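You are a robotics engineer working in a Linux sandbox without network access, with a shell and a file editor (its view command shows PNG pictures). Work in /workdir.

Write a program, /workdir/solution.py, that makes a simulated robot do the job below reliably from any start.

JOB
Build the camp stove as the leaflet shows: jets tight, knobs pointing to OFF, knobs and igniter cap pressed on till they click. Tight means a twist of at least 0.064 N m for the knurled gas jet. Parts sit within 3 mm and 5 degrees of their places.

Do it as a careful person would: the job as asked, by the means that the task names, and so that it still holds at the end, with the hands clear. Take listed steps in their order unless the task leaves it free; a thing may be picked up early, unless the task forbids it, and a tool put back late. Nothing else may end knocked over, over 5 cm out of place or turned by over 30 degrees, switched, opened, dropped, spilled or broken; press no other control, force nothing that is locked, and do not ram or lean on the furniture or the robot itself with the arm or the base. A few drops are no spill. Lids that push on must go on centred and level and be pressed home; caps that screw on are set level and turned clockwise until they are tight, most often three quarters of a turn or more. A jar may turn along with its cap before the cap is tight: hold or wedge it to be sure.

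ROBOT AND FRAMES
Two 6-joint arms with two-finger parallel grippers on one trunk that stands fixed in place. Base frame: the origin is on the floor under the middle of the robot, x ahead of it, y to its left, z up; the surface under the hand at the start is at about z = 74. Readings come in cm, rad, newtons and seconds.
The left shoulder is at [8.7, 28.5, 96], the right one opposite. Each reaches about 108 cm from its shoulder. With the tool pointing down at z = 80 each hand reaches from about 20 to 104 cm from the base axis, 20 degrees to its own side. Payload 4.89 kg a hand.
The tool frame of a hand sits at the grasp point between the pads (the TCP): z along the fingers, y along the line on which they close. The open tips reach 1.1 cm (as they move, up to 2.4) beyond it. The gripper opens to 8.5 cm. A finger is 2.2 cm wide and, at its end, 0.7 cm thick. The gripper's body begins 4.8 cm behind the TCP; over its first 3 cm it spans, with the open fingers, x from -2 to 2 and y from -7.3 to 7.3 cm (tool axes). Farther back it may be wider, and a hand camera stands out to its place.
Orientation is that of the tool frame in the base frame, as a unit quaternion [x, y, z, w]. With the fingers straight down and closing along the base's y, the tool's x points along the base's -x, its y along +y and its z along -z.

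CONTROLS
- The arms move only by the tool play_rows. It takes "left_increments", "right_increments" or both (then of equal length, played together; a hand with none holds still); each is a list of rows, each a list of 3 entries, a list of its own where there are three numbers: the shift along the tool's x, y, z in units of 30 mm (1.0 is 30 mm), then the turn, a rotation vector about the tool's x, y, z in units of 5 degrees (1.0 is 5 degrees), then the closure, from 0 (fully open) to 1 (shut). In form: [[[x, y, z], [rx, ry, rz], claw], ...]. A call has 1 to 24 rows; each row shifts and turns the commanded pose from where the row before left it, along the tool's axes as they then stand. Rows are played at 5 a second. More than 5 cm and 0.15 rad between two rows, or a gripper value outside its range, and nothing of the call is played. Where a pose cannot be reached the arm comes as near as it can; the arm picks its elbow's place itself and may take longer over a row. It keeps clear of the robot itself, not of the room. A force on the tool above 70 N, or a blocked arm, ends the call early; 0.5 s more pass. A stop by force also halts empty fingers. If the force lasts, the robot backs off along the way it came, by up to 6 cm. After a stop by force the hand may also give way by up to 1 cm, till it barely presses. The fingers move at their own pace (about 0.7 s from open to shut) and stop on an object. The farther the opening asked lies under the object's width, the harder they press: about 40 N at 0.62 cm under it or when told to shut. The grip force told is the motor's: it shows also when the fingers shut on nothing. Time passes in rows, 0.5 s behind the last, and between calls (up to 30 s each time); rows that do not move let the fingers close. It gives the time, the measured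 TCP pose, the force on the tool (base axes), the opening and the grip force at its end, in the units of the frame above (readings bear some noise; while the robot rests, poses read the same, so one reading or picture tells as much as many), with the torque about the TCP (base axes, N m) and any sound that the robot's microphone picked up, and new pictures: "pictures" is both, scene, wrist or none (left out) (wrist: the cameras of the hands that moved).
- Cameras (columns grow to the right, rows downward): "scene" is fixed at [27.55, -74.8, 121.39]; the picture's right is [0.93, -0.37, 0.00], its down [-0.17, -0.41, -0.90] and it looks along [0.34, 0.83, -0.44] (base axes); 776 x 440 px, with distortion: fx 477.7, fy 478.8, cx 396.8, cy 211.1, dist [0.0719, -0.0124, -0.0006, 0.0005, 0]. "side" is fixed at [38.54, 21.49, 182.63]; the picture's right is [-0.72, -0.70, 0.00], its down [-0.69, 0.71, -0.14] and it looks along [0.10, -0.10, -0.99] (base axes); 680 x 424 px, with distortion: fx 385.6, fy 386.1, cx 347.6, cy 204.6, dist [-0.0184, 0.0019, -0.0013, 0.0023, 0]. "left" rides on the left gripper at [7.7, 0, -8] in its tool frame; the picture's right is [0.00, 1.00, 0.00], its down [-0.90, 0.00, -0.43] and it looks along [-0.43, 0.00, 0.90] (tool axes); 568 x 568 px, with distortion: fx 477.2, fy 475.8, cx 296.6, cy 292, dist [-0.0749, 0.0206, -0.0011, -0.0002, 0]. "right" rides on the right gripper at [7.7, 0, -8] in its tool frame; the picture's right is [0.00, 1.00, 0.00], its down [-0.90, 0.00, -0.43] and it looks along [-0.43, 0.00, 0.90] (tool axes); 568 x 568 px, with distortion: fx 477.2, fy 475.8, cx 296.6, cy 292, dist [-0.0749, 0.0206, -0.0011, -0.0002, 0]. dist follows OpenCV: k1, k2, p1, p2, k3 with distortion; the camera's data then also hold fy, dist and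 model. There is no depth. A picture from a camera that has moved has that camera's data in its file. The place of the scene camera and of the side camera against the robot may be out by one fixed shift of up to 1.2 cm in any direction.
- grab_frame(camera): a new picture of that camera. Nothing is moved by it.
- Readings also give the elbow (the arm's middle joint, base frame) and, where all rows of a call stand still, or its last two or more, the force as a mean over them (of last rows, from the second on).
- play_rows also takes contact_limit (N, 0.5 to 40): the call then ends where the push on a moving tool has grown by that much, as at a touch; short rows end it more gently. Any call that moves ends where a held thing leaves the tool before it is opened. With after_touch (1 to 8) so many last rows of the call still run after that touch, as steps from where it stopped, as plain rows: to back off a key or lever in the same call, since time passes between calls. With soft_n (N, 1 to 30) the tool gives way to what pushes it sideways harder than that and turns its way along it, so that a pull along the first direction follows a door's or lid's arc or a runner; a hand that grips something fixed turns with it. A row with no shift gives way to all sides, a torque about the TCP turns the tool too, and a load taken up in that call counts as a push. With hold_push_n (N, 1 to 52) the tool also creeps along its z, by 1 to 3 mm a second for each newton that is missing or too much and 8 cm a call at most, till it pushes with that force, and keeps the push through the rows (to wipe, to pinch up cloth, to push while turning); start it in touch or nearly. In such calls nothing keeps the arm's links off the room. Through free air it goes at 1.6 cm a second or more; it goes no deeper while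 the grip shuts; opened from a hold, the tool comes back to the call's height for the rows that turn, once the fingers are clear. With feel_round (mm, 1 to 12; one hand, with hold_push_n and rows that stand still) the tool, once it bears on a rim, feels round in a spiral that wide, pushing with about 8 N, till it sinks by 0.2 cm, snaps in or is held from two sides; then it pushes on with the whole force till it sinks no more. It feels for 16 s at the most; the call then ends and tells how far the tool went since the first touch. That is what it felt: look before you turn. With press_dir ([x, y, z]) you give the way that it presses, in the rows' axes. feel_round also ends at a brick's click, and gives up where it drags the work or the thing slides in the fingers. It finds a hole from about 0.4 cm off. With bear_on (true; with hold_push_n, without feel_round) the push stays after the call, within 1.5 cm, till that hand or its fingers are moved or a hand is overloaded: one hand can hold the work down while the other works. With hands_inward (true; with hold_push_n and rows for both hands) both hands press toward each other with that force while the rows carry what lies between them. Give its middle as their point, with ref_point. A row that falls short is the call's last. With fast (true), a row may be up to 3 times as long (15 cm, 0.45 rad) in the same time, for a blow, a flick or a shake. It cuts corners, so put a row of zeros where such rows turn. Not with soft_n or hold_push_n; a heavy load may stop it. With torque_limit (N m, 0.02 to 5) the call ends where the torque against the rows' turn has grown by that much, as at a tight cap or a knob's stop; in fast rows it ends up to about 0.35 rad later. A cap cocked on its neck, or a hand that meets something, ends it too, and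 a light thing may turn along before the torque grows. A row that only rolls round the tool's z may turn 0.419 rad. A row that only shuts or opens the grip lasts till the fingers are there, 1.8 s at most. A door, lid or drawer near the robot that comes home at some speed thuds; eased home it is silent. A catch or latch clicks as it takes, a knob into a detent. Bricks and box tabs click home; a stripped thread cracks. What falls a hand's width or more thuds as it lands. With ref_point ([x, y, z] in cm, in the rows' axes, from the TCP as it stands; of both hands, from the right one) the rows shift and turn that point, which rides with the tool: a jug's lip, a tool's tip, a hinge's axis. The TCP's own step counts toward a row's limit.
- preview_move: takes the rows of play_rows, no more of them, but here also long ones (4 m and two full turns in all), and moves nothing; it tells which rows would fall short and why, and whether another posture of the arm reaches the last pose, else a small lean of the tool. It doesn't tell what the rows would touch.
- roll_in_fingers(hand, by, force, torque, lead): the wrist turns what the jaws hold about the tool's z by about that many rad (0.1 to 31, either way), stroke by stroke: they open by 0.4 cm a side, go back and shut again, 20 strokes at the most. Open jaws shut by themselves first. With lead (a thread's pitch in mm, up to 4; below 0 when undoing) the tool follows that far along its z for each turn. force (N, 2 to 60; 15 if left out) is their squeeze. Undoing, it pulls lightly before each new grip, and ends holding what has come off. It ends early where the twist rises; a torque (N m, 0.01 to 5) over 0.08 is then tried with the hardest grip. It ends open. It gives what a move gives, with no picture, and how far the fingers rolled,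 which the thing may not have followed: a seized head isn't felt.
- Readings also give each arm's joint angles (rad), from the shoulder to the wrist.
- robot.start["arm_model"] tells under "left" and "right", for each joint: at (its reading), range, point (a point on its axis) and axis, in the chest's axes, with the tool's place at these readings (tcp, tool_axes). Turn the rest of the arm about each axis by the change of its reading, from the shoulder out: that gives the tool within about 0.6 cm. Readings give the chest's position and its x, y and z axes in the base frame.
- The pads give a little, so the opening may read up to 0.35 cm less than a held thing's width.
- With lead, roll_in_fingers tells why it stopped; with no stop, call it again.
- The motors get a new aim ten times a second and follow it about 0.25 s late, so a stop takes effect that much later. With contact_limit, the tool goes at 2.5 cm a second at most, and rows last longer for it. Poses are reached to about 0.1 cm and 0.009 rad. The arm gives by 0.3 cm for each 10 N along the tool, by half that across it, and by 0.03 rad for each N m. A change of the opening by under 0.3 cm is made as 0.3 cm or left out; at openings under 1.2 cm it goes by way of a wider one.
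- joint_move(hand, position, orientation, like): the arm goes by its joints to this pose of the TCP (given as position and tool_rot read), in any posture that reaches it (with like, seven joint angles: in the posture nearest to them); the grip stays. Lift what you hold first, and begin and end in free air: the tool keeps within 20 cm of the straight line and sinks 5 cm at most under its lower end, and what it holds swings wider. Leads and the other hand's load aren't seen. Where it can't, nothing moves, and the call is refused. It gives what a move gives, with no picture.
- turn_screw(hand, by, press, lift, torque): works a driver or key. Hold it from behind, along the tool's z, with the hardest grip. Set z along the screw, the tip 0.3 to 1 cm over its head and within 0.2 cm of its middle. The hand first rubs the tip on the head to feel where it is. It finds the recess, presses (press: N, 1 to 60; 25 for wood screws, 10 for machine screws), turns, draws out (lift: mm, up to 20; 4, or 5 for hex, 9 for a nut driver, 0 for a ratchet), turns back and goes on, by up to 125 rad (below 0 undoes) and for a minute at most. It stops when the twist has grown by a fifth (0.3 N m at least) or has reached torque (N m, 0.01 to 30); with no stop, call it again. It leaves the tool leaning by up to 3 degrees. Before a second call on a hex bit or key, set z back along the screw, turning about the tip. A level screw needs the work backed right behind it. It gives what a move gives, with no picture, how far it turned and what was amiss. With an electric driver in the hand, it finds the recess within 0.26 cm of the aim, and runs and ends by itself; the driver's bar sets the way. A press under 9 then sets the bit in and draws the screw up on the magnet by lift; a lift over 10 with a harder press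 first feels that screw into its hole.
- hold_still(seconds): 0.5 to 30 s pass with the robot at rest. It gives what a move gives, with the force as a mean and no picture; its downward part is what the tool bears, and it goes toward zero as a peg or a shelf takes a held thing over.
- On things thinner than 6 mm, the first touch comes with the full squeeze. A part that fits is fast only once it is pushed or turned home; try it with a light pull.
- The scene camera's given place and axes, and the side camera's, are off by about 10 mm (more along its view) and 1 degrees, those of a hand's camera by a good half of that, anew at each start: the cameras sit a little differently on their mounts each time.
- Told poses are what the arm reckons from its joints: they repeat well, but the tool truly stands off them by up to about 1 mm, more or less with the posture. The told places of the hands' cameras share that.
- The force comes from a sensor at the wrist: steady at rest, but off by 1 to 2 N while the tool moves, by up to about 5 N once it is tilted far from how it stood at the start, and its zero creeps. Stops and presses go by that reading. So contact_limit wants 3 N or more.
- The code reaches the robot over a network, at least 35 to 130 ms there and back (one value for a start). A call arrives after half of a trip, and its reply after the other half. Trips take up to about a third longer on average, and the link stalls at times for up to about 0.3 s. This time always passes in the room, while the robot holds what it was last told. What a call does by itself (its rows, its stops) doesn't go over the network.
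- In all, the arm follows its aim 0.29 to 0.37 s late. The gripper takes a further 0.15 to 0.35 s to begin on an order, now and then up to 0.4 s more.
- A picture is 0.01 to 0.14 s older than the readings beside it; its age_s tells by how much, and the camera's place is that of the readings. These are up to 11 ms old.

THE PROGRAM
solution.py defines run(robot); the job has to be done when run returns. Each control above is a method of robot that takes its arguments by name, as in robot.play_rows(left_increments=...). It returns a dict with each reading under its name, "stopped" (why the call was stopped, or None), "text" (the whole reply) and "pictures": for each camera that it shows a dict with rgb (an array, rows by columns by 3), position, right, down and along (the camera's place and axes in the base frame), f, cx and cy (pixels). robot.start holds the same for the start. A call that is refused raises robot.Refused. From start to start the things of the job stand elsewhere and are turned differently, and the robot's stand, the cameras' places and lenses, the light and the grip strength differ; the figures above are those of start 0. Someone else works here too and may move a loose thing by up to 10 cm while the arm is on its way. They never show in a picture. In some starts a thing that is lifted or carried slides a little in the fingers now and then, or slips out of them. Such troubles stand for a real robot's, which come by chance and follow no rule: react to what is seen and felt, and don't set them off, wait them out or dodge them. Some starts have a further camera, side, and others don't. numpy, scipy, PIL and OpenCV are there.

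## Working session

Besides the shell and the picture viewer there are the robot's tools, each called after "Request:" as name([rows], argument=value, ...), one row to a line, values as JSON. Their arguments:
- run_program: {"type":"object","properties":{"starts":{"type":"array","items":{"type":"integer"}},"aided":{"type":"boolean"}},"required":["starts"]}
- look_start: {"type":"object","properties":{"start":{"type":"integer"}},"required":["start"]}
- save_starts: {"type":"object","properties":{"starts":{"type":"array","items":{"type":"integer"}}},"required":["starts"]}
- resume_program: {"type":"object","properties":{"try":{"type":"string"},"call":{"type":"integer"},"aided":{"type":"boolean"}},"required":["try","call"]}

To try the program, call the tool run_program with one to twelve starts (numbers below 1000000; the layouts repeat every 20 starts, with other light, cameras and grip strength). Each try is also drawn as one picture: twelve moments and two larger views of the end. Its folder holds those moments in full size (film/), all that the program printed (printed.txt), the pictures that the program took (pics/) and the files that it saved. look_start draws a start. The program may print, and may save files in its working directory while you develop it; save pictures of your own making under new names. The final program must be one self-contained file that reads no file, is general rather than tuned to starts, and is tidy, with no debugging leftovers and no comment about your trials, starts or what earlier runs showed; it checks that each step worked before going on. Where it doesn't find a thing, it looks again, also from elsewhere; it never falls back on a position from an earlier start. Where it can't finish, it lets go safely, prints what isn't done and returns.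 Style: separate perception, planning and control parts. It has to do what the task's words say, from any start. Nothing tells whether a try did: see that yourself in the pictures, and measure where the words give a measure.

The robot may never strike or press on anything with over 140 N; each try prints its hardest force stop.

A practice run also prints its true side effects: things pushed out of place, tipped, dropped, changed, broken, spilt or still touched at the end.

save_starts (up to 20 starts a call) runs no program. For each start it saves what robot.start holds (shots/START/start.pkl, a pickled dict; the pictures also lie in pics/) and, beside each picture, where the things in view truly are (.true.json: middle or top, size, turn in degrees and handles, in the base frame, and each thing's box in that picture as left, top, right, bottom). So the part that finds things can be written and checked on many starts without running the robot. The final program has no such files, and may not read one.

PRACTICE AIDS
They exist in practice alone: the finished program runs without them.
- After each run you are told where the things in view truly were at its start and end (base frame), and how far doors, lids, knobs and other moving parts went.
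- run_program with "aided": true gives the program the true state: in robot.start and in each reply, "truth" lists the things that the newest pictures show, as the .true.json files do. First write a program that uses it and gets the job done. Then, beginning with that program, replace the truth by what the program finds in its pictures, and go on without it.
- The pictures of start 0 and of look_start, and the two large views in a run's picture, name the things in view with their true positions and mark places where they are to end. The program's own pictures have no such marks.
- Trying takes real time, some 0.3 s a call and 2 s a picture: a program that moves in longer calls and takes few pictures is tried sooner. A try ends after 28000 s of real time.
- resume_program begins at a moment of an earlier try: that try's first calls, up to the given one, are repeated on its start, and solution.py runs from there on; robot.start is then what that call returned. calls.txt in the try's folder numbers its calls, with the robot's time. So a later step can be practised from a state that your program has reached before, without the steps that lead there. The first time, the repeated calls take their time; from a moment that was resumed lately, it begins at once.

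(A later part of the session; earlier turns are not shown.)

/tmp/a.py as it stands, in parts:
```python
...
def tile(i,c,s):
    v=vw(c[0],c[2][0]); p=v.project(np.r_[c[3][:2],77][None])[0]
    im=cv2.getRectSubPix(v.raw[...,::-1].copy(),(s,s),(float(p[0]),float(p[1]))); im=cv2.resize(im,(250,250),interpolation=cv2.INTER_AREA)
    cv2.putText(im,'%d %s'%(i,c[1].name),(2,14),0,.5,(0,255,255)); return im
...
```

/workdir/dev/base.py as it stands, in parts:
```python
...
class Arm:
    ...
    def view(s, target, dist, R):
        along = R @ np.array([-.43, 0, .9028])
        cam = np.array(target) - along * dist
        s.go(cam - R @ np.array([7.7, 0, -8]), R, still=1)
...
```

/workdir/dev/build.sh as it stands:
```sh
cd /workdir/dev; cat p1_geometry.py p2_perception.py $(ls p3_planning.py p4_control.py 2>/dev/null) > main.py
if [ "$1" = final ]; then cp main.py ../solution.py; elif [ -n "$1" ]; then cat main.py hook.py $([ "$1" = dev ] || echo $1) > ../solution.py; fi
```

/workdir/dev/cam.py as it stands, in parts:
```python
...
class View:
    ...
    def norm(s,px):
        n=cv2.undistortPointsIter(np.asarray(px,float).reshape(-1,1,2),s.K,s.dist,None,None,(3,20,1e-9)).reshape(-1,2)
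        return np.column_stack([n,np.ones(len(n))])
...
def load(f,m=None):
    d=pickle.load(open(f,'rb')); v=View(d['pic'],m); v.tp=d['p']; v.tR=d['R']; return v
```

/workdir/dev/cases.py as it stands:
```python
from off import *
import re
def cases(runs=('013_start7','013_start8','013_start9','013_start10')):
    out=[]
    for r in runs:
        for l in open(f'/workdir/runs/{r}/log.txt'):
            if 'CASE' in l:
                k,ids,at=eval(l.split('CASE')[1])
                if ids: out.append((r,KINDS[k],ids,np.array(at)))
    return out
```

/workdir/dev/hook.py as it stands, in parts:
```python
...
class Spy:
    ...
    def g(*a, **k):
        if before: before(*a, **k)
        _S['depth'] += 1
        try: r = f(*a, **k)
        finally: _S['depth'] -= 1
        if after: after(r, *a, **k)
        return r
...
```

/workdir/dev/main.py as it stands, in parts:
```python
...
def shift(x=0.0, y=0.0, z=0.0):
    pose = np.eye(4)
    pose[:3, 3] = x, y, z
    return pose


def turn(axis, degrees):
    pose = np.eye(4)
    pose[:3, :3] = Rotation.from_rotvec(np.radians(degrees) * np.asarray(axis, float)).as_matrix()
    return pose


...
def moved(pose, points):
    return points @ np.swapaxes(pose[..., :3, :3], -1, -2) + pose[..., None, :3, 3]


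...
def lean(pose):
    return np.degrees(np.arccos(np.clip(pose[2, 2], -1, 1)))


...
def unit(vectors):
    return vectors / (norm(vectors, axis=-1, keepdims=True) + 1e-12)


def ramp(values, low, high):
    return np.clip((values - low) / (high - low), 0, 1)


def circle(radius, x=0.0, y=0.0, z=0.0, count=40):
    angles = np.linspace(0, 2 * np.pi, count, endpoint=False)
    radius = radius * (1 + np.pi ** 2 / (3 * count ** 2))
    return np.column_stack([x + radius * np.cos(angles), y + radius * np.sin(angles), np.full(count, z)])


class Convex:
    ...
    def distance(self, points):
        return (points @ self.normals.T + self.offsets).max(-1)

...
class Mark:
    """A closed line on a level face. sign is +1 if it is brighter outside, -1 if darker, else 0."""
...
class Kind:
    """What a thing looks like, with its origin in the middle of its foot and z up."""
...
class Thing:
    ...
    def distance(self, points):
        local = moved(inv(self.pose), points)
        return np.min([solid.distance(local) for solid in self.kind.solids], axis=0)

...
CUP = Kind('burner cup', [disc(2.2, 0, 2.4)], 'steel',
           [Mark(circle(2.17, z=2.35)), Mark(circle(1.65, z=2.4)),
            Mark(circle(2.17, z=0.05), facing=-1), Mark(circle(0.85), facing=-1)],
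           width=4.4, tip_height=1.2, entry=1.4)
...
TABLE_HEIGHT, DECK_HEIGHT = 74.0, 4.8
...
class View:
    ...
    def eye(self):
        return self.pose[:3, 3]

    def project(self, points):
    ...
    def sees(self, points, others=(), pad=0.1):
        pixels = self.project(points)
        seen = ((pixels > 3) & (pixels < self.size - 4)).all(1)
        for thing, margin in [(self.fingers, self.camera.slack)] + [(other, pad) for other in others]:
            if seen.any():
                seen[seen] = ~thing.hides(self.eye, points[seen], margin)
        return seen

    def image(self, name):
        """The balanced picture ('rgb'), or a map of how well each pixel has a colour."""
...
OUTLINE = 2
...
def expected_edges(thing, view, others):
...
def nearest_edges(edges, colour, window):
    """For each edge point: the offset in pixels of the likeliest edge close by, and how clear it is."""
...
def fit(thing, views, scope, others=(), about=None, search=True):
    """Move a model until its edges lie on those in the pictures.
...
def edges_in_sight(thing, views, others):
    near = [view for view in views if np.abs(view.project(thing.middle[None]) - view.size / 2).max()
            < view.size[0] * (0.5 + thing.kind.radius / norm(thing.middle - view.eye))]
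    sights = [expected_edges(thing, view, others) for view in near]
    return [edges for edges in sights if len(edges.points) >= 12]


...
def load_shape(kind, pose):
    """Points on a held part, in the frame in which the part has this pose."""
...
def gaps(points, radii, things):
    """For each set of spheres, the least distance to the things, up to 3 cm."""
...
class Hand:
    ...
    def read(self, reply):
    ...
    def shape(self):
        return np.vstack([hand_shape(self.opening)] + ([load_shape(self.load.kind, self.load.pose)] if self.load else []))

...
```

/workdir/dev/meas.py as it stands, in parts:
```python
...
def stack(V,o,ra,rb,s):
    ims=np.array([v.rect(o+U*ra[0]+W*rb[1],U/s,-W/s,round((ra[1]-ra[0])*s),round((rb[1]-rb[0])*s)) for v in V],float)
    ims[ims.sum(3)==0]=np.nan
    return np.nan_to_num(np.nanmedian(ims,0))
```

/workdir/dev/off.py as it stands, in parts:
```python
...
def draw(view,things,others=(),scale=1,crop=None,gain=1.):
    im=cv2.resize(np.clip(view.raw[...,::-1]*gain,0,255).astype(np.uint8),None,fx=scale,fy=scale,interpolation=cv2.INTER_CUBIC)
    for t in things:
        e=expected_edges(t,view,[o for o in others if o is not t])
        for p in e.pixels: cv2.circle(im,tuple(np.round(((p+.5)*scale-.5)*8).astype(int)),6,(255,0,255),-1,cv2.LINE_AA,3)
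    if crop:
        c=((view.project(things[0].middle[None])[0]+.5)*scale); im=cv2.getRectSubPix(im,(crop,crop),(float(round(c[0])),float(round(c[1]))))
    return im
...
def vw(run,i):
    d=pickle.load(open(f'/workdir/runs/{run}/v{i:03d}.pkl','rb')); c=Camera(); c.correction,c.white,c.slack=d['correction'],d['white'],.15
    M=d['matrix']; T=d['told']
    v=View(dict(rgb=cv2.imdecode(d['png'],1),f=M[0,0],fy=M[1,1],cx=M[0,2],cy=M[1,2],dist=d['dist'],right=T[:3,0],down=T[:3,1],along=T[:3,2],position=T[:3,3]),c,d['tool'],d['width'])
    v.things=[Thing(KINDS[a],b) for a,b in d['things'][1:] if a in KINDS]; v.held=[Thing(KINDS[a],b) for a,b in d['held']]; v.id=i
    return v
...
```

View /tmp/g.png

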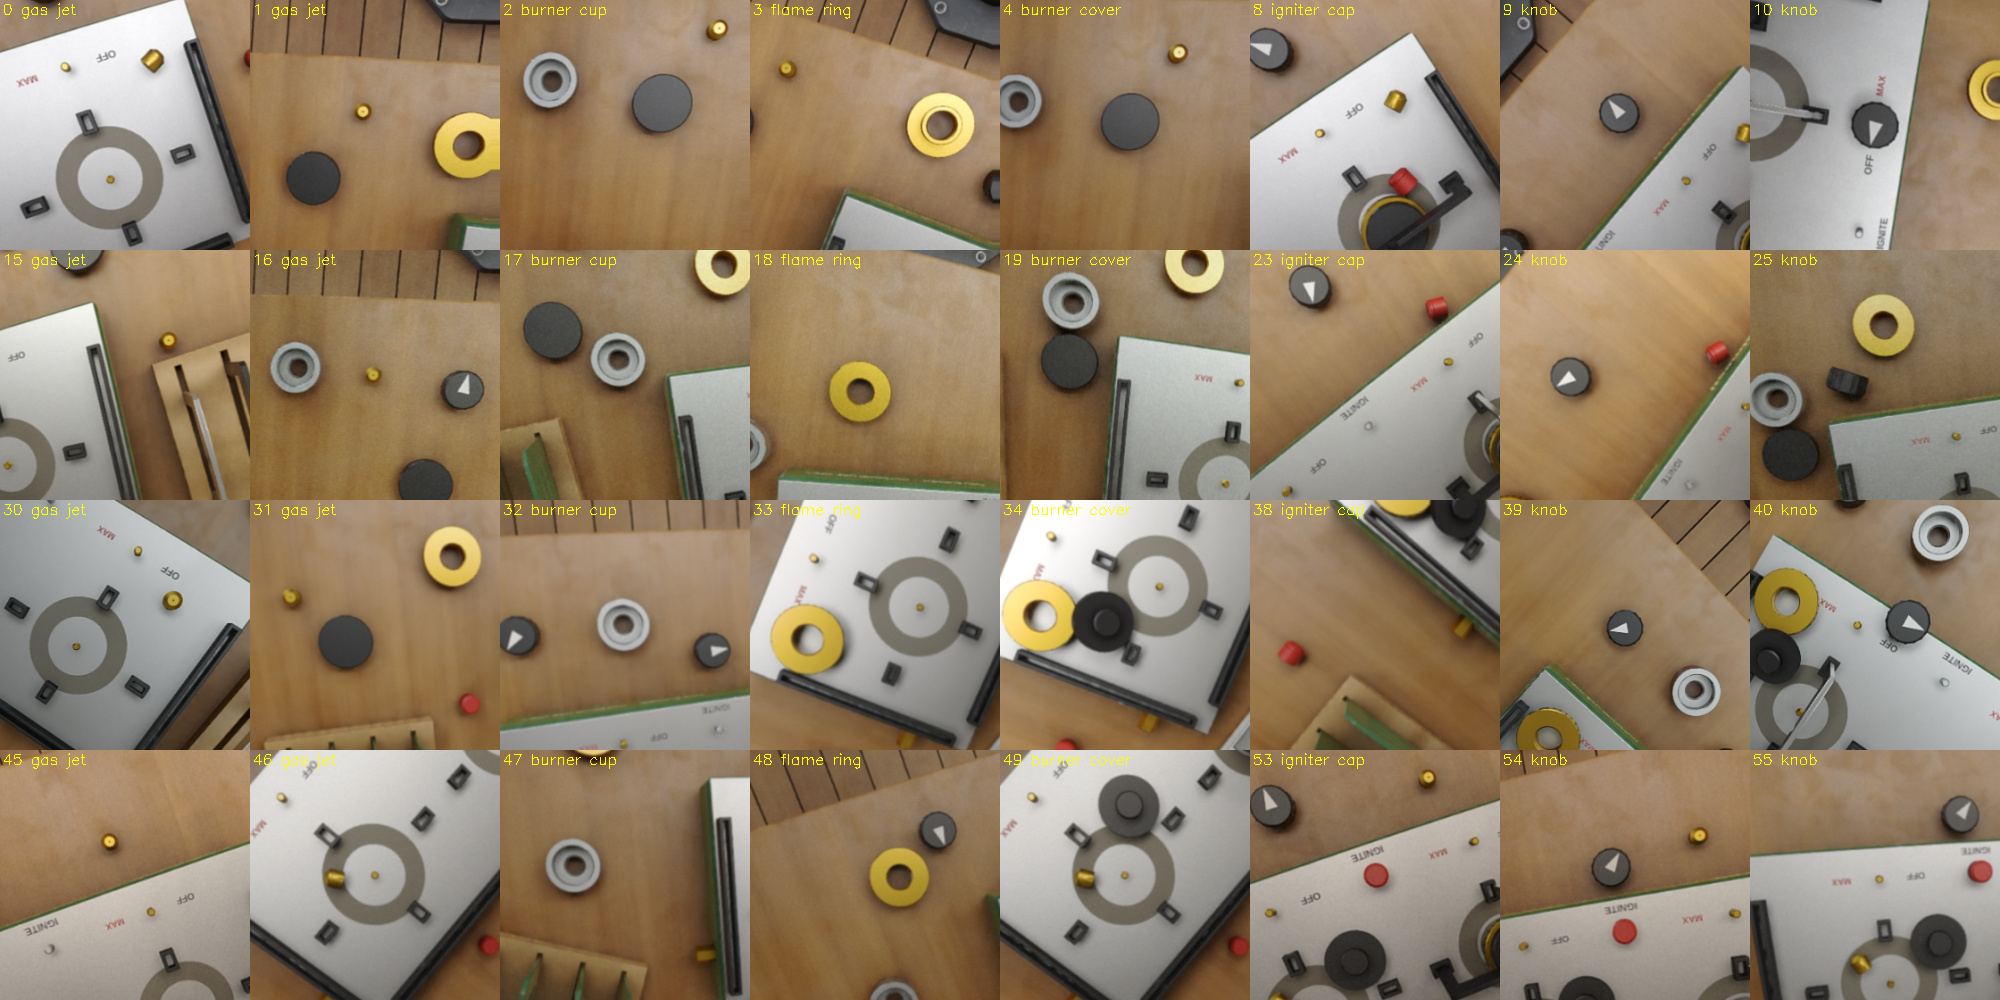

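View /tmp/h.png

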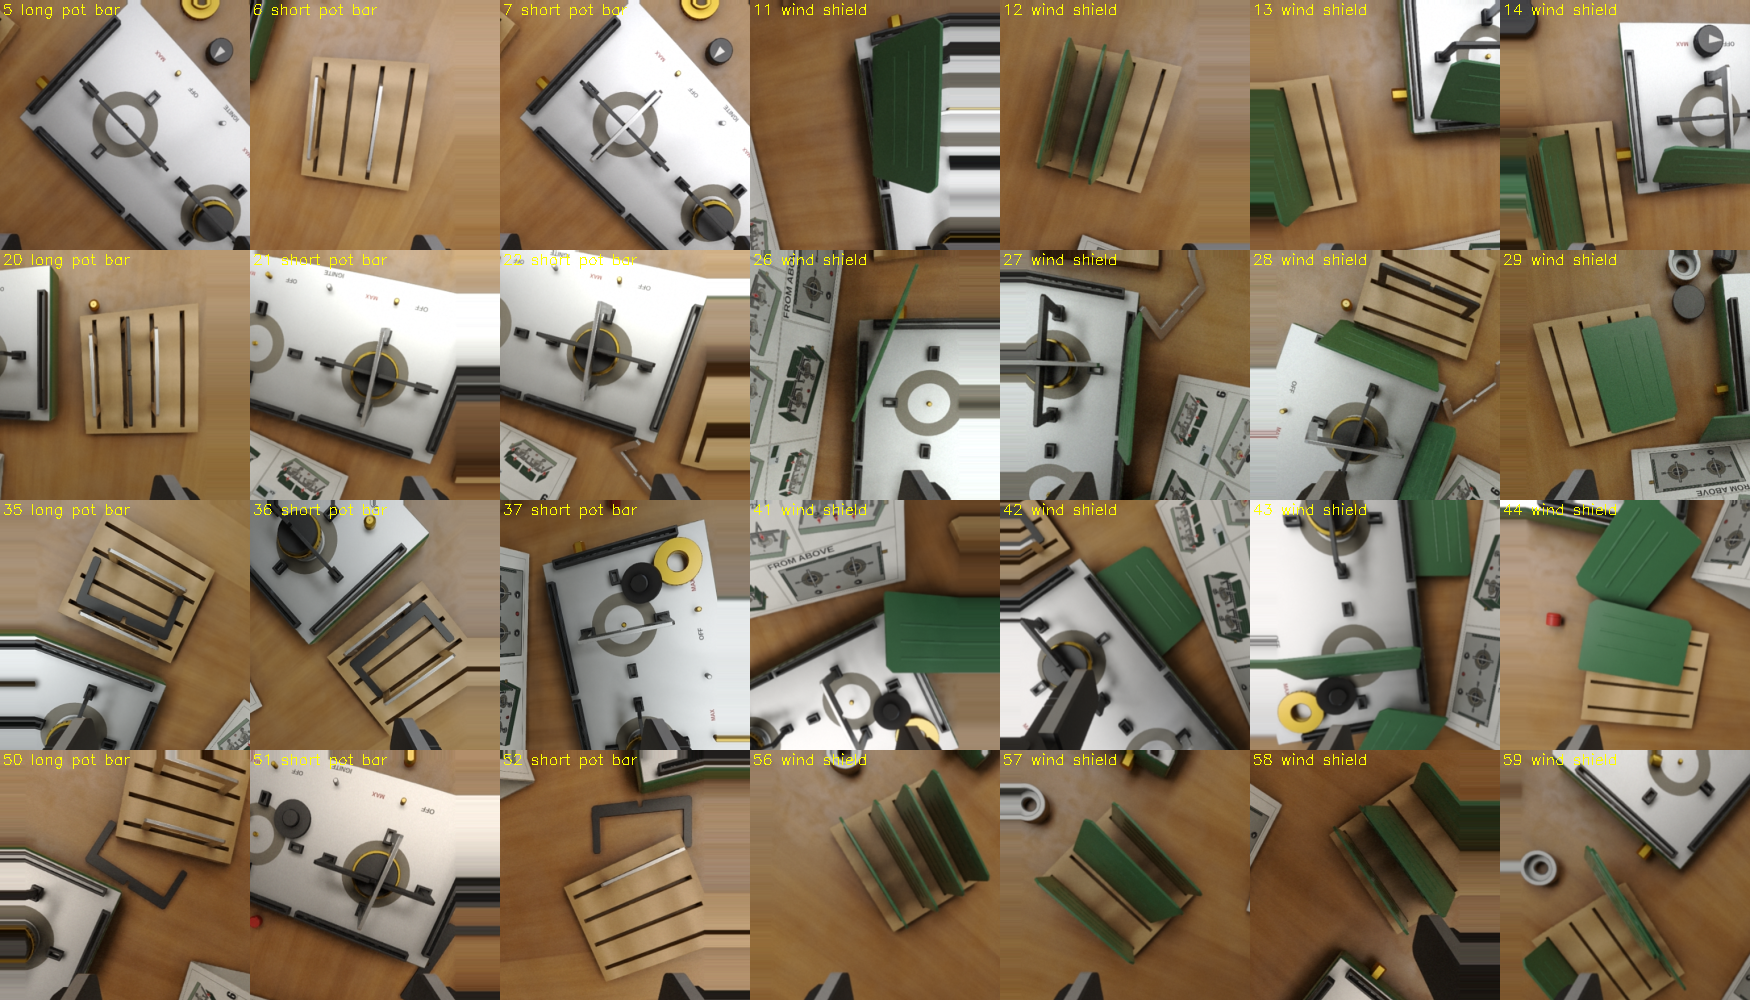

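```bash
cd /workdir
cd dev; cat > /tmp/fa.py <<'EOF'

# ---- finding a part that may lie in any way

def fresh_edges(view, colour, others):
    """A map of the edges that border on a colour and that no known thing accounts for."""
    rgb = view.image('rgb')
    slope = np.hypot(*(norm(cv2.Sobel(rgb, -1, *order, scale=0.125), axis=2) for order in ((1, 0), (0, 1))))
    slope /= 3 ** 0.5 * (cv2.GaussianBlur(rgb.mean(2), (0, 0), 1.5) + 30)
    fresh = np.ones(slope.shape, np.float32)
    for edges in (edges for thing in others for edges in edges_in_sight(thing, [view], others)):
        for pixel, reach in zip(edges.pixels, 3 * edges.normals[:, ::-1] * (1, -1)):
            cv2.line(fresh, *((pixel + side * reach).round().astype(int).tolist() for side in (-1, 1)), 0.25, 5)
    mask = cv2.dilate(view.image(colour), np.ones((5, 5)))
    return cv2.dilate(ramp(slope, 0.015, 0.06) * mask * fresh, np.ones((3, 3)))


class Volume:
    """For each small cell of the room over the table: how well the views agree that a new edge runs through it."""
    CELL = 0.3

    def __init__(self, views, colour, centre, others):
        axes = [np.arange(low, high, self.CELL) for low, high in zip(centre - (24, 24, -0.3), centre + (24, 24, 19))]
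        self.origin = np.array([axis[0] for axis in axes])
        self.values = np.zeros([len(axis) for axis in axes], np.float32)
        points = np.stack(np.meshgrid(*axes, indexing='ij'), -1).reshape(len(axes[0]), -1, 3)
        marks = np.array([cv2.remap(fresh_edges(view, colour, others), view.project(points).astype(np.float32), None,
                                    cv2.INTER_NEAREST).ravel() for view in views])
        cells = np.flatnonzero(marks.sum(0) > 0.3 * len(views))
        points = points.reshape(-1, 3)[cells]
        seen = np.array([view.sees(points, others, 0.0) for view in views])
        free = gaps(points[:, None], 0.0, others) > 0.1
        self.values.flat[cells] = free * ((seen * marks[:, cells]).sum(0) / (np.maximum(seen.sum(0), 2.5) + 0.3)) ** 2

    def best_points(self, values, count):
        cells = np.argpartition(-values.ravel(), count)[:count]
        cells = cells[np.argsort(-values.flat[cells])]
        return self.origin + self.CELL * np.column_stack(np.unravel_index(cells, values.shape))

    def at(self, values, points):
        cells = np.clip(((points - self.origin) / self.CELL).round().astype(int), -1, np.array(values.shape) - 1)
        return values[cells[..., 0], cells[..., 1], cells[..., 2]]


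def distinct(poses, places, apart, count):
    """The first few of these poses whose places lie apart from each other."""
    chosen, left = [], np.ones(len(poses), bool)
    while left.any() and len(chosen) < count:
        chosen.append(left.argmax())
        left &= np.abs(places - places[chosen[-1]]).max(1) > apart
    return poses[chosen]


def twists(steps):
    poses = np.tile(np.eye(4), steps.shape[:-1] + (1, 1))
    poses[..., :3, :3] = Rotation.from_rotvec(np.radians(steps[..., 3:]).reshape(-1, 3)).as_matrix().reshape(steps.shape[:-1] + (3, 3))
    poses[..., :3, 3] = steps[..., :3]
    return poses


def plate_guesses(kind, volume):
    """Lay the plate's outline through pairs of likely cells, then shake the best poses into place."""
    random = np.random.default_rng(0)
    grid = np.array([(x, 0, z) for x in np.arange(kind.low[0], kind.high[0] + 0.01, 0.1) for z in np.arange(0, kind.high[2] + 0.01, 0.1)])
    model = Thing(kind, np.eye(4))
    beside = np.array([model.distance(grid + step) > 0.01 for step in (0.1 * X, -0.1 * X, 0.1 * Z, -0.1 * Z)])
    rim = np.flatnonzero((model.distance(grid) < 0.01) & beside.any(0))
    outline = distinct(grid[rim], grid[rim], 0.75, 99)
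    tangents = np.where(beside[:2, rim].any(0)[:, None], Z, X)
    wide = gaussian_filter(maximum_filter(volume.values, 2), 1.0)
    points = volume.best_points(volume.values, 3000)
    pairs = points[(random.random((40000, 2)) ** 1.5 * len(points)).astype(int)]
    pairs = pairs[np.abs(norm(pairs[:, 0] - pairs[:, 1], axis=1) - 6) < 3]
    on_line = volume.at(volume.values, pairs[:, :1] + np.linspace(0, 1, 12)[:, None] * (pairs[:, 1:] - pairs[:, :1])).mean(1)
    pairs = pairs[np.argsort(-on_line)]
    pairs = distinct(pairs, np.hstack([pairs.mean(1), np.abs(pairs[:, 0] - pairs[:, 1])]), 1.2, 150)
    pair, spot = random.integers(len(pairs), size=200000), random.integers(len(rim), size=200000)

    def frames(origins, along, across):
        poses, third = np.tile(np.eye(4), (len(along), 1, 1)), unit(np.cross(along, across))
        poses[:, :3] = np.stack([along, np.cross(third, along), third, origins], -1)
        return poses

    poses = (frames(pairs[pair].mean(1), unit(pairs[pair, 1] - pairs[pair, 0]), random.normal(size=(len(pair), 3)))
             @ inv(frames(grid[rim], tangents, Y))[spot])
    centred = shift(*kind.middle)
    poses = poses[np.argsort(-volume.at(wide, moved(poses, outline)).mean(1))[:400]]
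    for size in np.geomspace(1, 0.15, 10):
        steps = random.normal(size=(len(poses), 60, 6)) * size * (0.5, 0.3, 0.5, 5, 4, 4) * (np.arange(60) > 0)[:, None]
        tried = poses[:, None] @ centred @ twists(steps) @ inv(centred)
        scores = volume.at(wide if size > 0.4 else volume.values, moved(tried, outline)).mean(2)
        poses = tried[np.arange(len(poses)), scores.argmax(1)][np.argsort(-scores.max(1))[:int(0.85 * len(poses))]]
    return distinct(poses, np.hstack([poses[:, :3, 3], 8 * poses[:, :3, 2], 8 * np.abs(poses[:, :3, 1])]), 0.8, 10)


def round_guesses(kind, volume):
    """Poses at the thickest clouds of likely cells: upright, upside down, askew and on the side."""
    points = volume.best_points(gaussian_filter(volume.values, 0.7 * kind.high[0] / volume.CELL), 20000)
    attitudes = [turn(Z, yaw) @ turn(Y, tilt) for tilt in range(0, 181, 30) for yaw in range(0, 360, 360 if tilt % 180 == 0 else 45)]
    return [[shift(*point) @ attitude @ shift(*-kind.middle) for attitude in attitudes]
            for point in distinct(points, points, 1.3 * kind.high[0], 5)]


def find_anywhere(kind, views, centre, others):
    """The pose and support of a part that is somewhere around a spot on the table."""
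    volume = Volume(views, kind.colour, centre, others)
    if kind.flat:
        guesses = plate_guesses(kind, volume)
    else:
        guesses = []
        for poses in round_guesses(kind, volume):
            rough = [fit_freely(Thing(kind, pose), views, others, 0.8, 20, False) for pose in poses]
            guesses += [pose for pose, _ in sorted(rough, key=lambda result: -result[1])[:3]]
    return max((fit_freely(Thing(kind, pose), views, others, 0.5, 6 if kind.flat else 15) for pose in guesses), key=lambda result: result[1])


def fit_freely(part, views, others, reach, angle, search=True):
    """A fit in all of a part's freedoms; it has no support if it ends inside another thing."""
    scope = (reach, reach, reach, angle, angle, angle * part.kind.flat)
    pose, merit = fit(part, views, scope, others, part.pose @ shift(*part.kind.middle), search)
    points = load_shape(part.kind, pose)[:, None, :3]
    inside = (gaps(points, 0.0, others) < -0.1) | (points[:, 0, 2] < TABLE_HEIGHT - 0.4)
    return pose, merit * ramp(inside.mean(), 0.3, 0.1)
EOF
cat > /tmp/t7.py <<'EOF'
import sys; sys.path.insert(0,'/workdir/dev')
from cases import *
from scipy.ndimage import gaussian_filter, maximum_filter
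if 'find_anywhere' not in globals(): exec(open('/tmp/fa.py').read())
C=cases(); sel=[int(a) for a in sys.argv[2:]] or range(len(C)); out=sys.argv[1]
import os
R=pickle.load(open('/tmp/known.pkl','rb')) if os.path.exists('/tmp/known.pkl') else {}
for i in sel:
    r,kind,ids,at=C[i]; V=[vw(r,j) for j in ids]; t=time.time()
    others=V[0].things+[Thing(C[j][1],p) for j,(p,m) in R.items() if j<i and C[j][0]==r and m>.3]
    p,m=find_anywhere(kind,V,np.r_[at[:2],74],others); R[i]=(p,m)
    print(i,kind.name,'%.2f'%m,Thing(kind,p).middle,'lean %.0f'%lean(p),'%.0fs'%(time.time()-t),flush=True)
    pickle.dump({j:R[j] for j in sel if j in R},open(out,'wb'))
EOF
sh build.sh; OMP_NUM_THREADS=1 timeout 500 python /tmp/t7.py /tmp/r0.pkl 0 5 11
```

```text
0 gas jet 0.63 [56.82 14.08 79.54] lean 90 12s
5 long pot bar 0.17 [93.72  5.22 79.62] lean 94 5s
11 wind shield 0.64 [69.64 -8.74 84.29] lean 30 3s
```

```bash
cd /workdir/dev; export OMP_NUM_THREADS=1; (python /tmp/t7.py /tmp/r0.pkl $(seq 0 29) > /tmp/o0.txt 2>&1 &  python /tmp/t7.py /tmp/r1.pkl $(seq 30 59) > /tmp/o1.txt 2>&1; wait); cat /tmp/o0.txt /tmp/o1.txt | sed 's/  */ /g' | paste - - | cut -c1-150
cat > /tmp/show7.py <<'EOF'
import sys; sys.path.insert(0,'/workdir/dev')
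from cases import *
C=cases(); R={}
for f in ('/tmp/r0.pkl','/tmp/r1.pkl'): R.update(pickle.load(open(f,'rb')))
def tile(i,s,j=0):
    c=C[i]; v=vw(c[0],c[2][min(j,len(c[2])-1)]); T=Thing(c[1],R[i][0]); im=draw(v,[T],v.things,scale=250/s,crop=250); cv2.putText(im,'%d %.2f'%(i,R[i][1]),(2,14),0,.5,(0,255,255)); return im
if len(sys.argv)>1: grid([tile(int(i),300 if C[int(i)][1].flat else 130,j) for i in sys.argv[1:] for j in range(4)],8)
else:
    grid([tile(i,130) for i,c in enumerate(C) if not c[1].flat],8,'/tmp/g.png'); grid([tile(i,300,1) for i,c in enumerate(C) if c[1].flat],7,'/tmp/h.png')
EOF
python /tmp/show7.py
```

```text
0 gas jet 0.63 [56.82 14.08 79.54] lean 90 12s	1 gas jet 0.60 [ 45.41 -26.1 74.77] lean 1 10s
2 burner cup 0.46 [ 50.06 -38.58 75.18] lean 6 16s	3 flame ring 0.64 [ 45.69 -12.81 74.7 ] lean 179 18s
4 burner cover 0.71 [ 51.05 -29.19 74.69] lean 1 13s	5 long pot bar 0.16 [94.12 5.26 79.42] lean 89 5s
6 short pot bar 0.20 [72.53 16.54 79.6 ] lean 26 3s	7 short pot bar 0.18 [93.15 4.82 79.59] lean 78 4s
8 igniter cap 0.74 [61.74 10.81 79.71] lean 87 14s	9 knob 0.61 [48.36 8.69 74.93] lean 173 12s
10 knob 0.32 [55.47 -7.95 79.84] lean 52 16s	11 wind shield 0.64 [69.64 -8.74 84.29] lean 30 4s
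12 wind shield 0.41 [ 74.25 -35.72 80.12] lean 34 4s	13 wind shield 0.35 [88.63 -4.47 81.21] lean 27 4s
14 wind shield 0.47 [ 71.82 -26. 80.69] lean 170 3s	15 gas jet 0.59 [63.28 23.57 74.6 ] lean 178 11s
16 gas jet 0.62 [ 47.71 -31.35 74.69] lean 3 11s	17 burner cup 0.61 [ 59.78 -21.05 75.02] lean 4 17s
18 flame ring 0.64 [ 53.83 -12.13 74.65] lean 0 19s	19 burner cover 0.30 [87.86 3.27 78.18] lean 119 18s
20 long pot bar 0.25 [77.26 9.7 86.11] lean 117 4s	21 short pot bar 0.22 [86. -7.07 79. ] lean 163 6s
22 short pot bar 0.23 [83.94 -7.14 81.04] lean 81 7s	23 igniter cap 0.60 [58.4 11.07 74.9 ] lean 86 13s
24 knob 0.58 [50.14 1.38 75.03] lean 6 13s	25 knob 0.56 [ 58.37 -15.61 75.57] lean 90 16s
26 wind shield 0.60 [ 78.04 -12.22 84.89] lean 1 4s	27 wind shield 0.65 [79.45 7.85 84.26] lean 171 6s
28 wind shield 0.67 [70.44 19.94 78.16] lean 152 4s	29 wind shield 0.60 [ 73.39 -29.64 76.15] lean 88 4s
30 gas jet 0.67 [74.81 18.89 79.57] lean 1 12s	31 gas jet 0.54 [ 69.89 -32.11 74.73] lean 1 11s
32 burner cup 0.50 [64.09 -0.3 75.19] lean 175 20s	33 flame ring 0.50 [75.69 -6.98 80.16] lean 178 20s
34 burner cover 0.28 [100.48 6.83 80.39] lean 57 14s	35 long pot bar 0.29 [109.37 20.88 78.09] lean 61 4s
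36 short pot bar 0.24 [108.57 20.3 78.9 ] lean 63 4s	37 short pot bar 0.39 [99.72 -4.05 80.01] lean 23 7s
38 igniter cap 0.64 [ 76.77 -23.02 74.79] lean 84 11s	39 knob 0.67 [64.52 -8.81 74.95] lean 176 12s
40 knob 0.27 [97.32 4.88 82.43] lean 65 16s	41 wind shield 0.62 [ 86.05 -14.12 78.26] lean 76 3s
42 wind shield 0.65 [95.19 15.7 75.68] lean 109 3s	43 wind shield 0.60 [82.5 -1.38 83.81] lean 22 3s
44 wind shield 0.60 [ 87.9 -24.46 76.1 ] lean 89 2s	45 gas jet 0.62 [59.36 17.01 74.85] lean 2 13s
46 gas jet 0.57 [72.02 -0.2 79.46] lean 91 13s	47 burner cup 0.46 [ 69.31 -19.37 75.01] lean 173 17s
48 flame ring 0.61 [ 58.8 -14.73 74.65] lean 1 18s	49 burner cover 0.34 [98.16 16.32 77.57] lean 84 13s
50 long pot bar 0.66 [83.49 31.8 74.09] lean 89 3s	51 short pot bar 0.16 [102.99 19.2 79.23] lean 3 5s
52 short pot bar 0.29 [100.16 23.16 79.53] lean 82 2s	53 igniter cap 0.80 [65.58 10.03 79.76] lean 1 15s
54 knob 0.59 [60.58 9.71 74.99] lean 172 14s	55 knob 0.21 [80.69 15.79 81.64] lean 120 14s
56 wind shield 0.51 [ 86.15 -17.14 79.22] lean 12 4s	57 wind shield 0.61 [ 83.67 -22.57 80.34] lean 23 3s
58 wind shield 0.38 [74.83 -9.47 83.34] lean 19 3s	59 wind shield 0.43 [ 79.68 -15.99 80.48] lean 12 3s
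```

View /tmp/g.png

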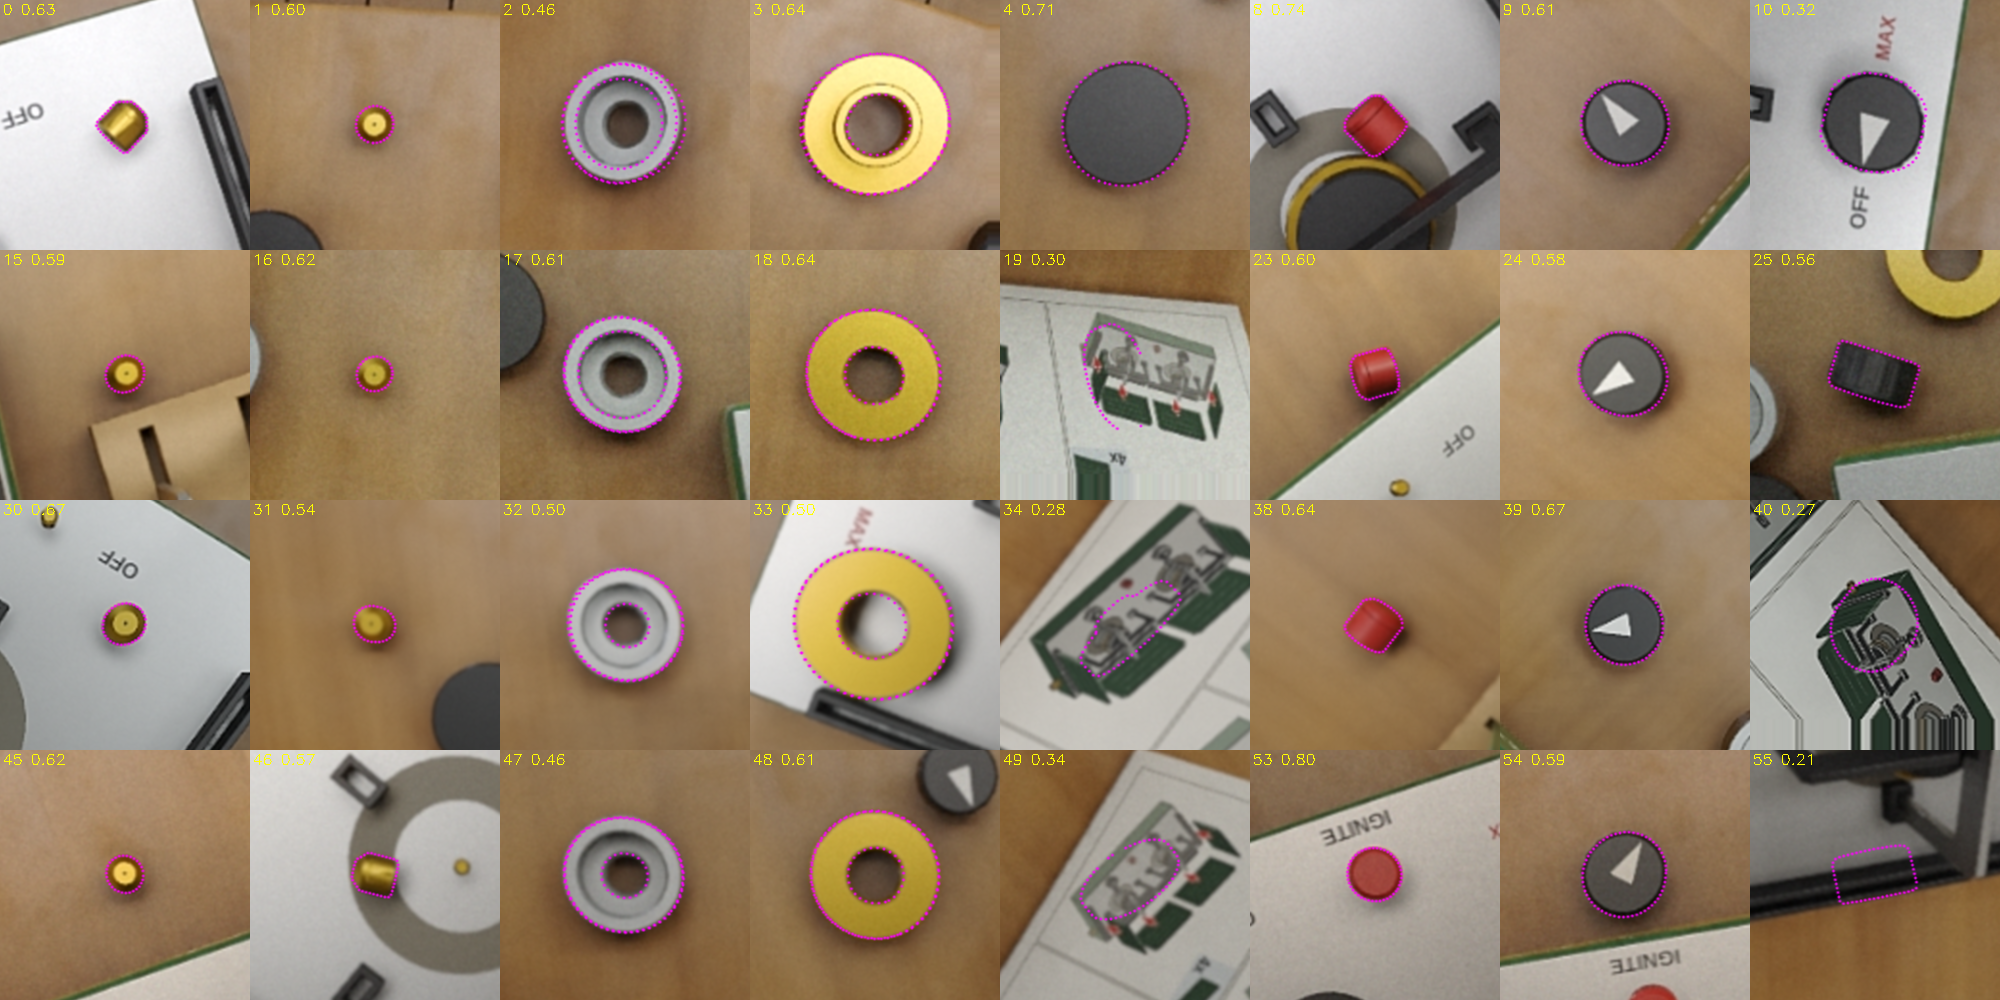

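View /tmp/h.png

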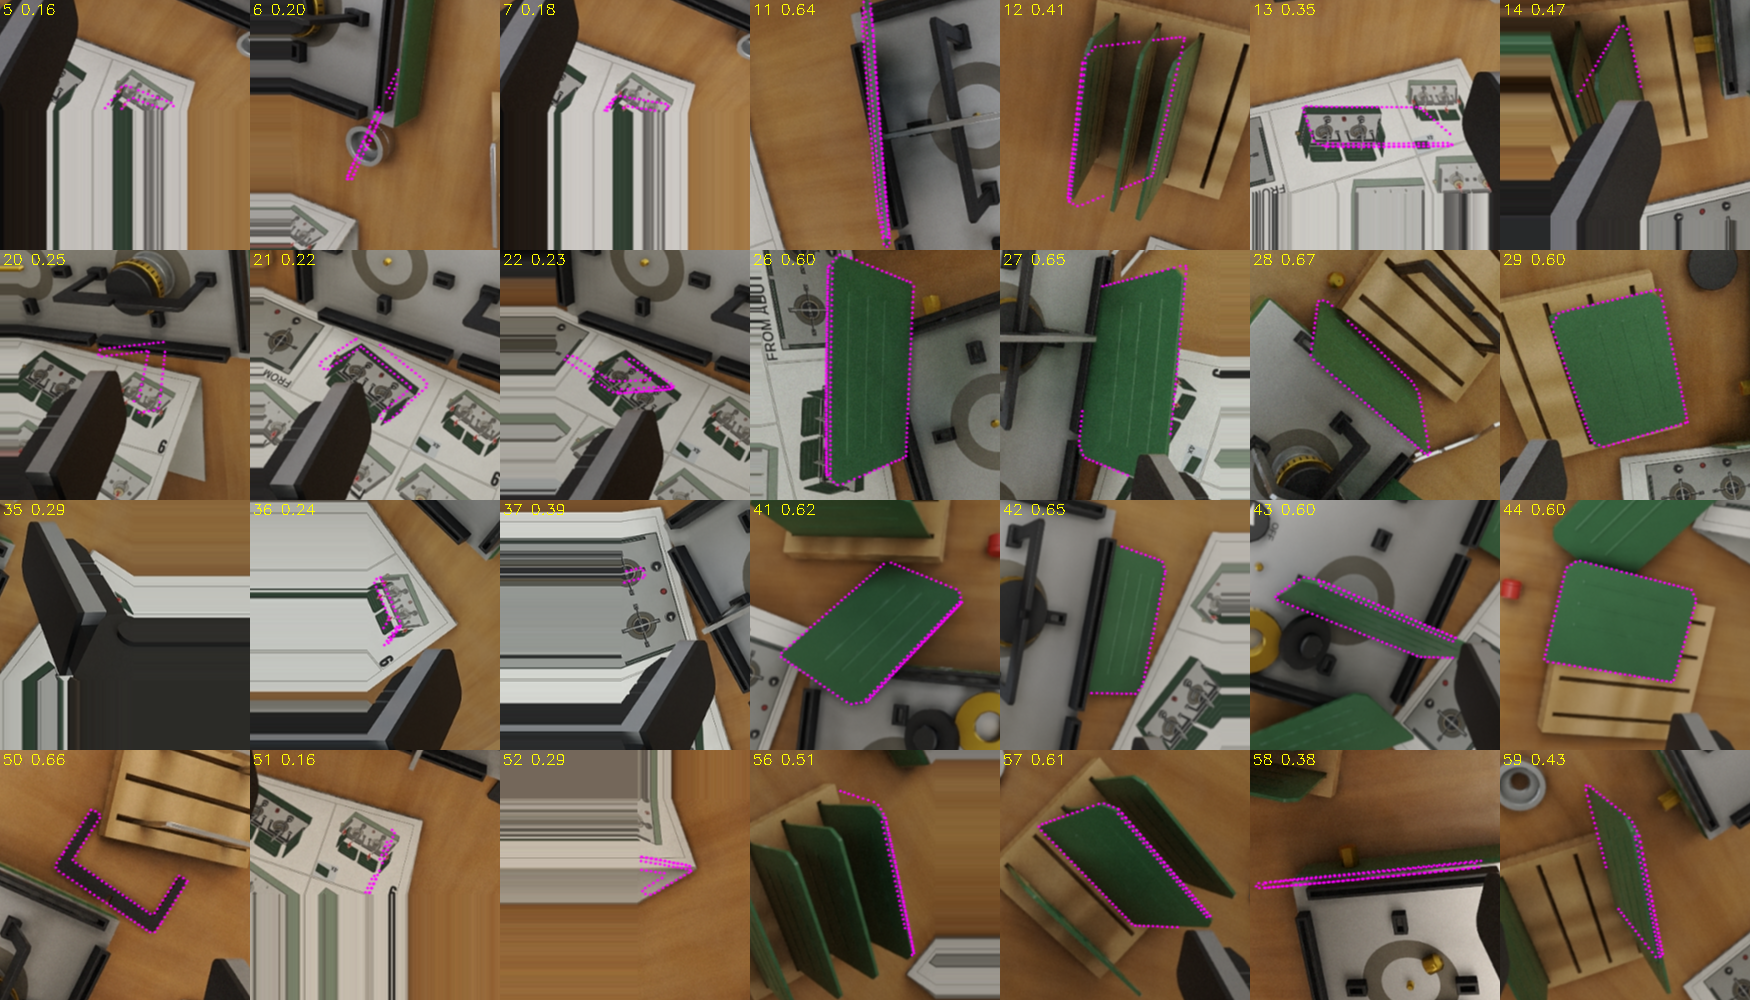

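```bash
cd /workdir/dev; cat > /tmp/b.py <<'EOF'
import sys; sys.path.insert(0,'/workdir/dev')
from cases import *
C=cases()
# measure the cup's floor height and compare marks
for i,p in ((17,(59.78,-21.05)),(32,(64.09,-.3)),(47,(69.31,-19.37)),(2,(50.06,-38.58))):
    r,kind,ids,at=C[i]; V=[vw(r,j) for j in ids]
    P,m=fit(Thing(CUP,shift(*p,74)),V,(.5,.5,.3,0,0,0),V[0].things); print(i,P[:3,3],m)
    for name,rs,zs in (('hole',(.75,.85),np.arange(0,1.3,.2)),('rim',(1.5,1.6,1.7),(2.4,)),('floor',(1.5,1.6),(.2,.4,.6,.8)),('top',(2.05,2.17),(2.38,))):
        res=[]
        for rr in rs:
            for z in zs:
                K=Kind('x',CUP.solids,'steel',[Mark(circle(rr,z=z))]); T=Thing(K,P); T.hides=lambda e,pts,pad:np.zeros(len(pts),bool); ms=[]
                for v in V:
                    e=expected_edges(T,v,V[0].things); o,mm=nearest_edges(e,'steel',1.2); k=e.signs!=OUTLINE; ms.append((mm*np.exp(-.5*(o/1.3)**2))[k])
                res.append(np.concatenate(ms).mean())
        print('  ',name,np.array(res))
ims=[]
for i,p in ((17,(59.78,-21.05,75)),(47,(69.31,-19.37,75)),(15,(63.28,23.57,74.7)),(49,(71.1,6.2,79.5))):
    for j in C[i][2][:4]:
        v=vw(C[i][0],j); c=v.project(np.array([p]))[0]; ims.append(cv2.resize(cv2.getRectSubPix(v.raw[...,::-1].copy(),(90,90),tuple(map(float,c))),(225,225),interpolation=cv2.INTER_CUBIC))
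grid(ims,8)
EOF
python /tmp/b.py
```

```text
17 [ 59.81 -21.11  73.97] 0.6430099886213683
   hole [0.41 0.42 0.42 0.5  0.68 0.73 0.59 0.46 0.5  0.53 0.59 0.68 0.69 0.6 ]
   rim [0.45 0.55 0.57]
   floor [0.34 0.39 0.43 0.43 0.34 0.39 0.44 0.45]
   top [0.35 0.78]
32 [64.11 -0.3  73.99] 0.5890873772023982
   hole [0.33 0.34 0.37 0.46 0.64 0.72 0.61 0.39 0.42 0.47 0.56 0.64 0.66 0.62]
   rim [0.41 0.49 0.54]
   floor [0.29 0.34 0.35 0.32 0.3  0.31 0.35 0.4 ]
   top [0.31 0.73]
47 [ 69.35 -19.31  73.97] 0.6050852395314695
   hole [0.33 0.35 0.38 0.47 0.61 0.69 0.62 0.37 0.38 0.44 0.52 0.62 0.68 0.64]
   rim [0.43 0.55 0.54]
   floor [0.3  0.3  0.31 0.33 0.34 0.35 0.37 0.38]
   top [0.32 0.74]
2 [ 50.05 -38.54  73.99] 0.6138358710278186
   hole [0.39 0.38 0.4  0.44 0.56 0.66 0.55 0.43 0.41 0.42 0.52 0.64 0.68 0.61]
   rim [0.44 0.6  0.57]
   floor [0.31 0.3  0.29 0.31 0.33 0.35 0.34 0.35]
   top [0.33 0.76]
```

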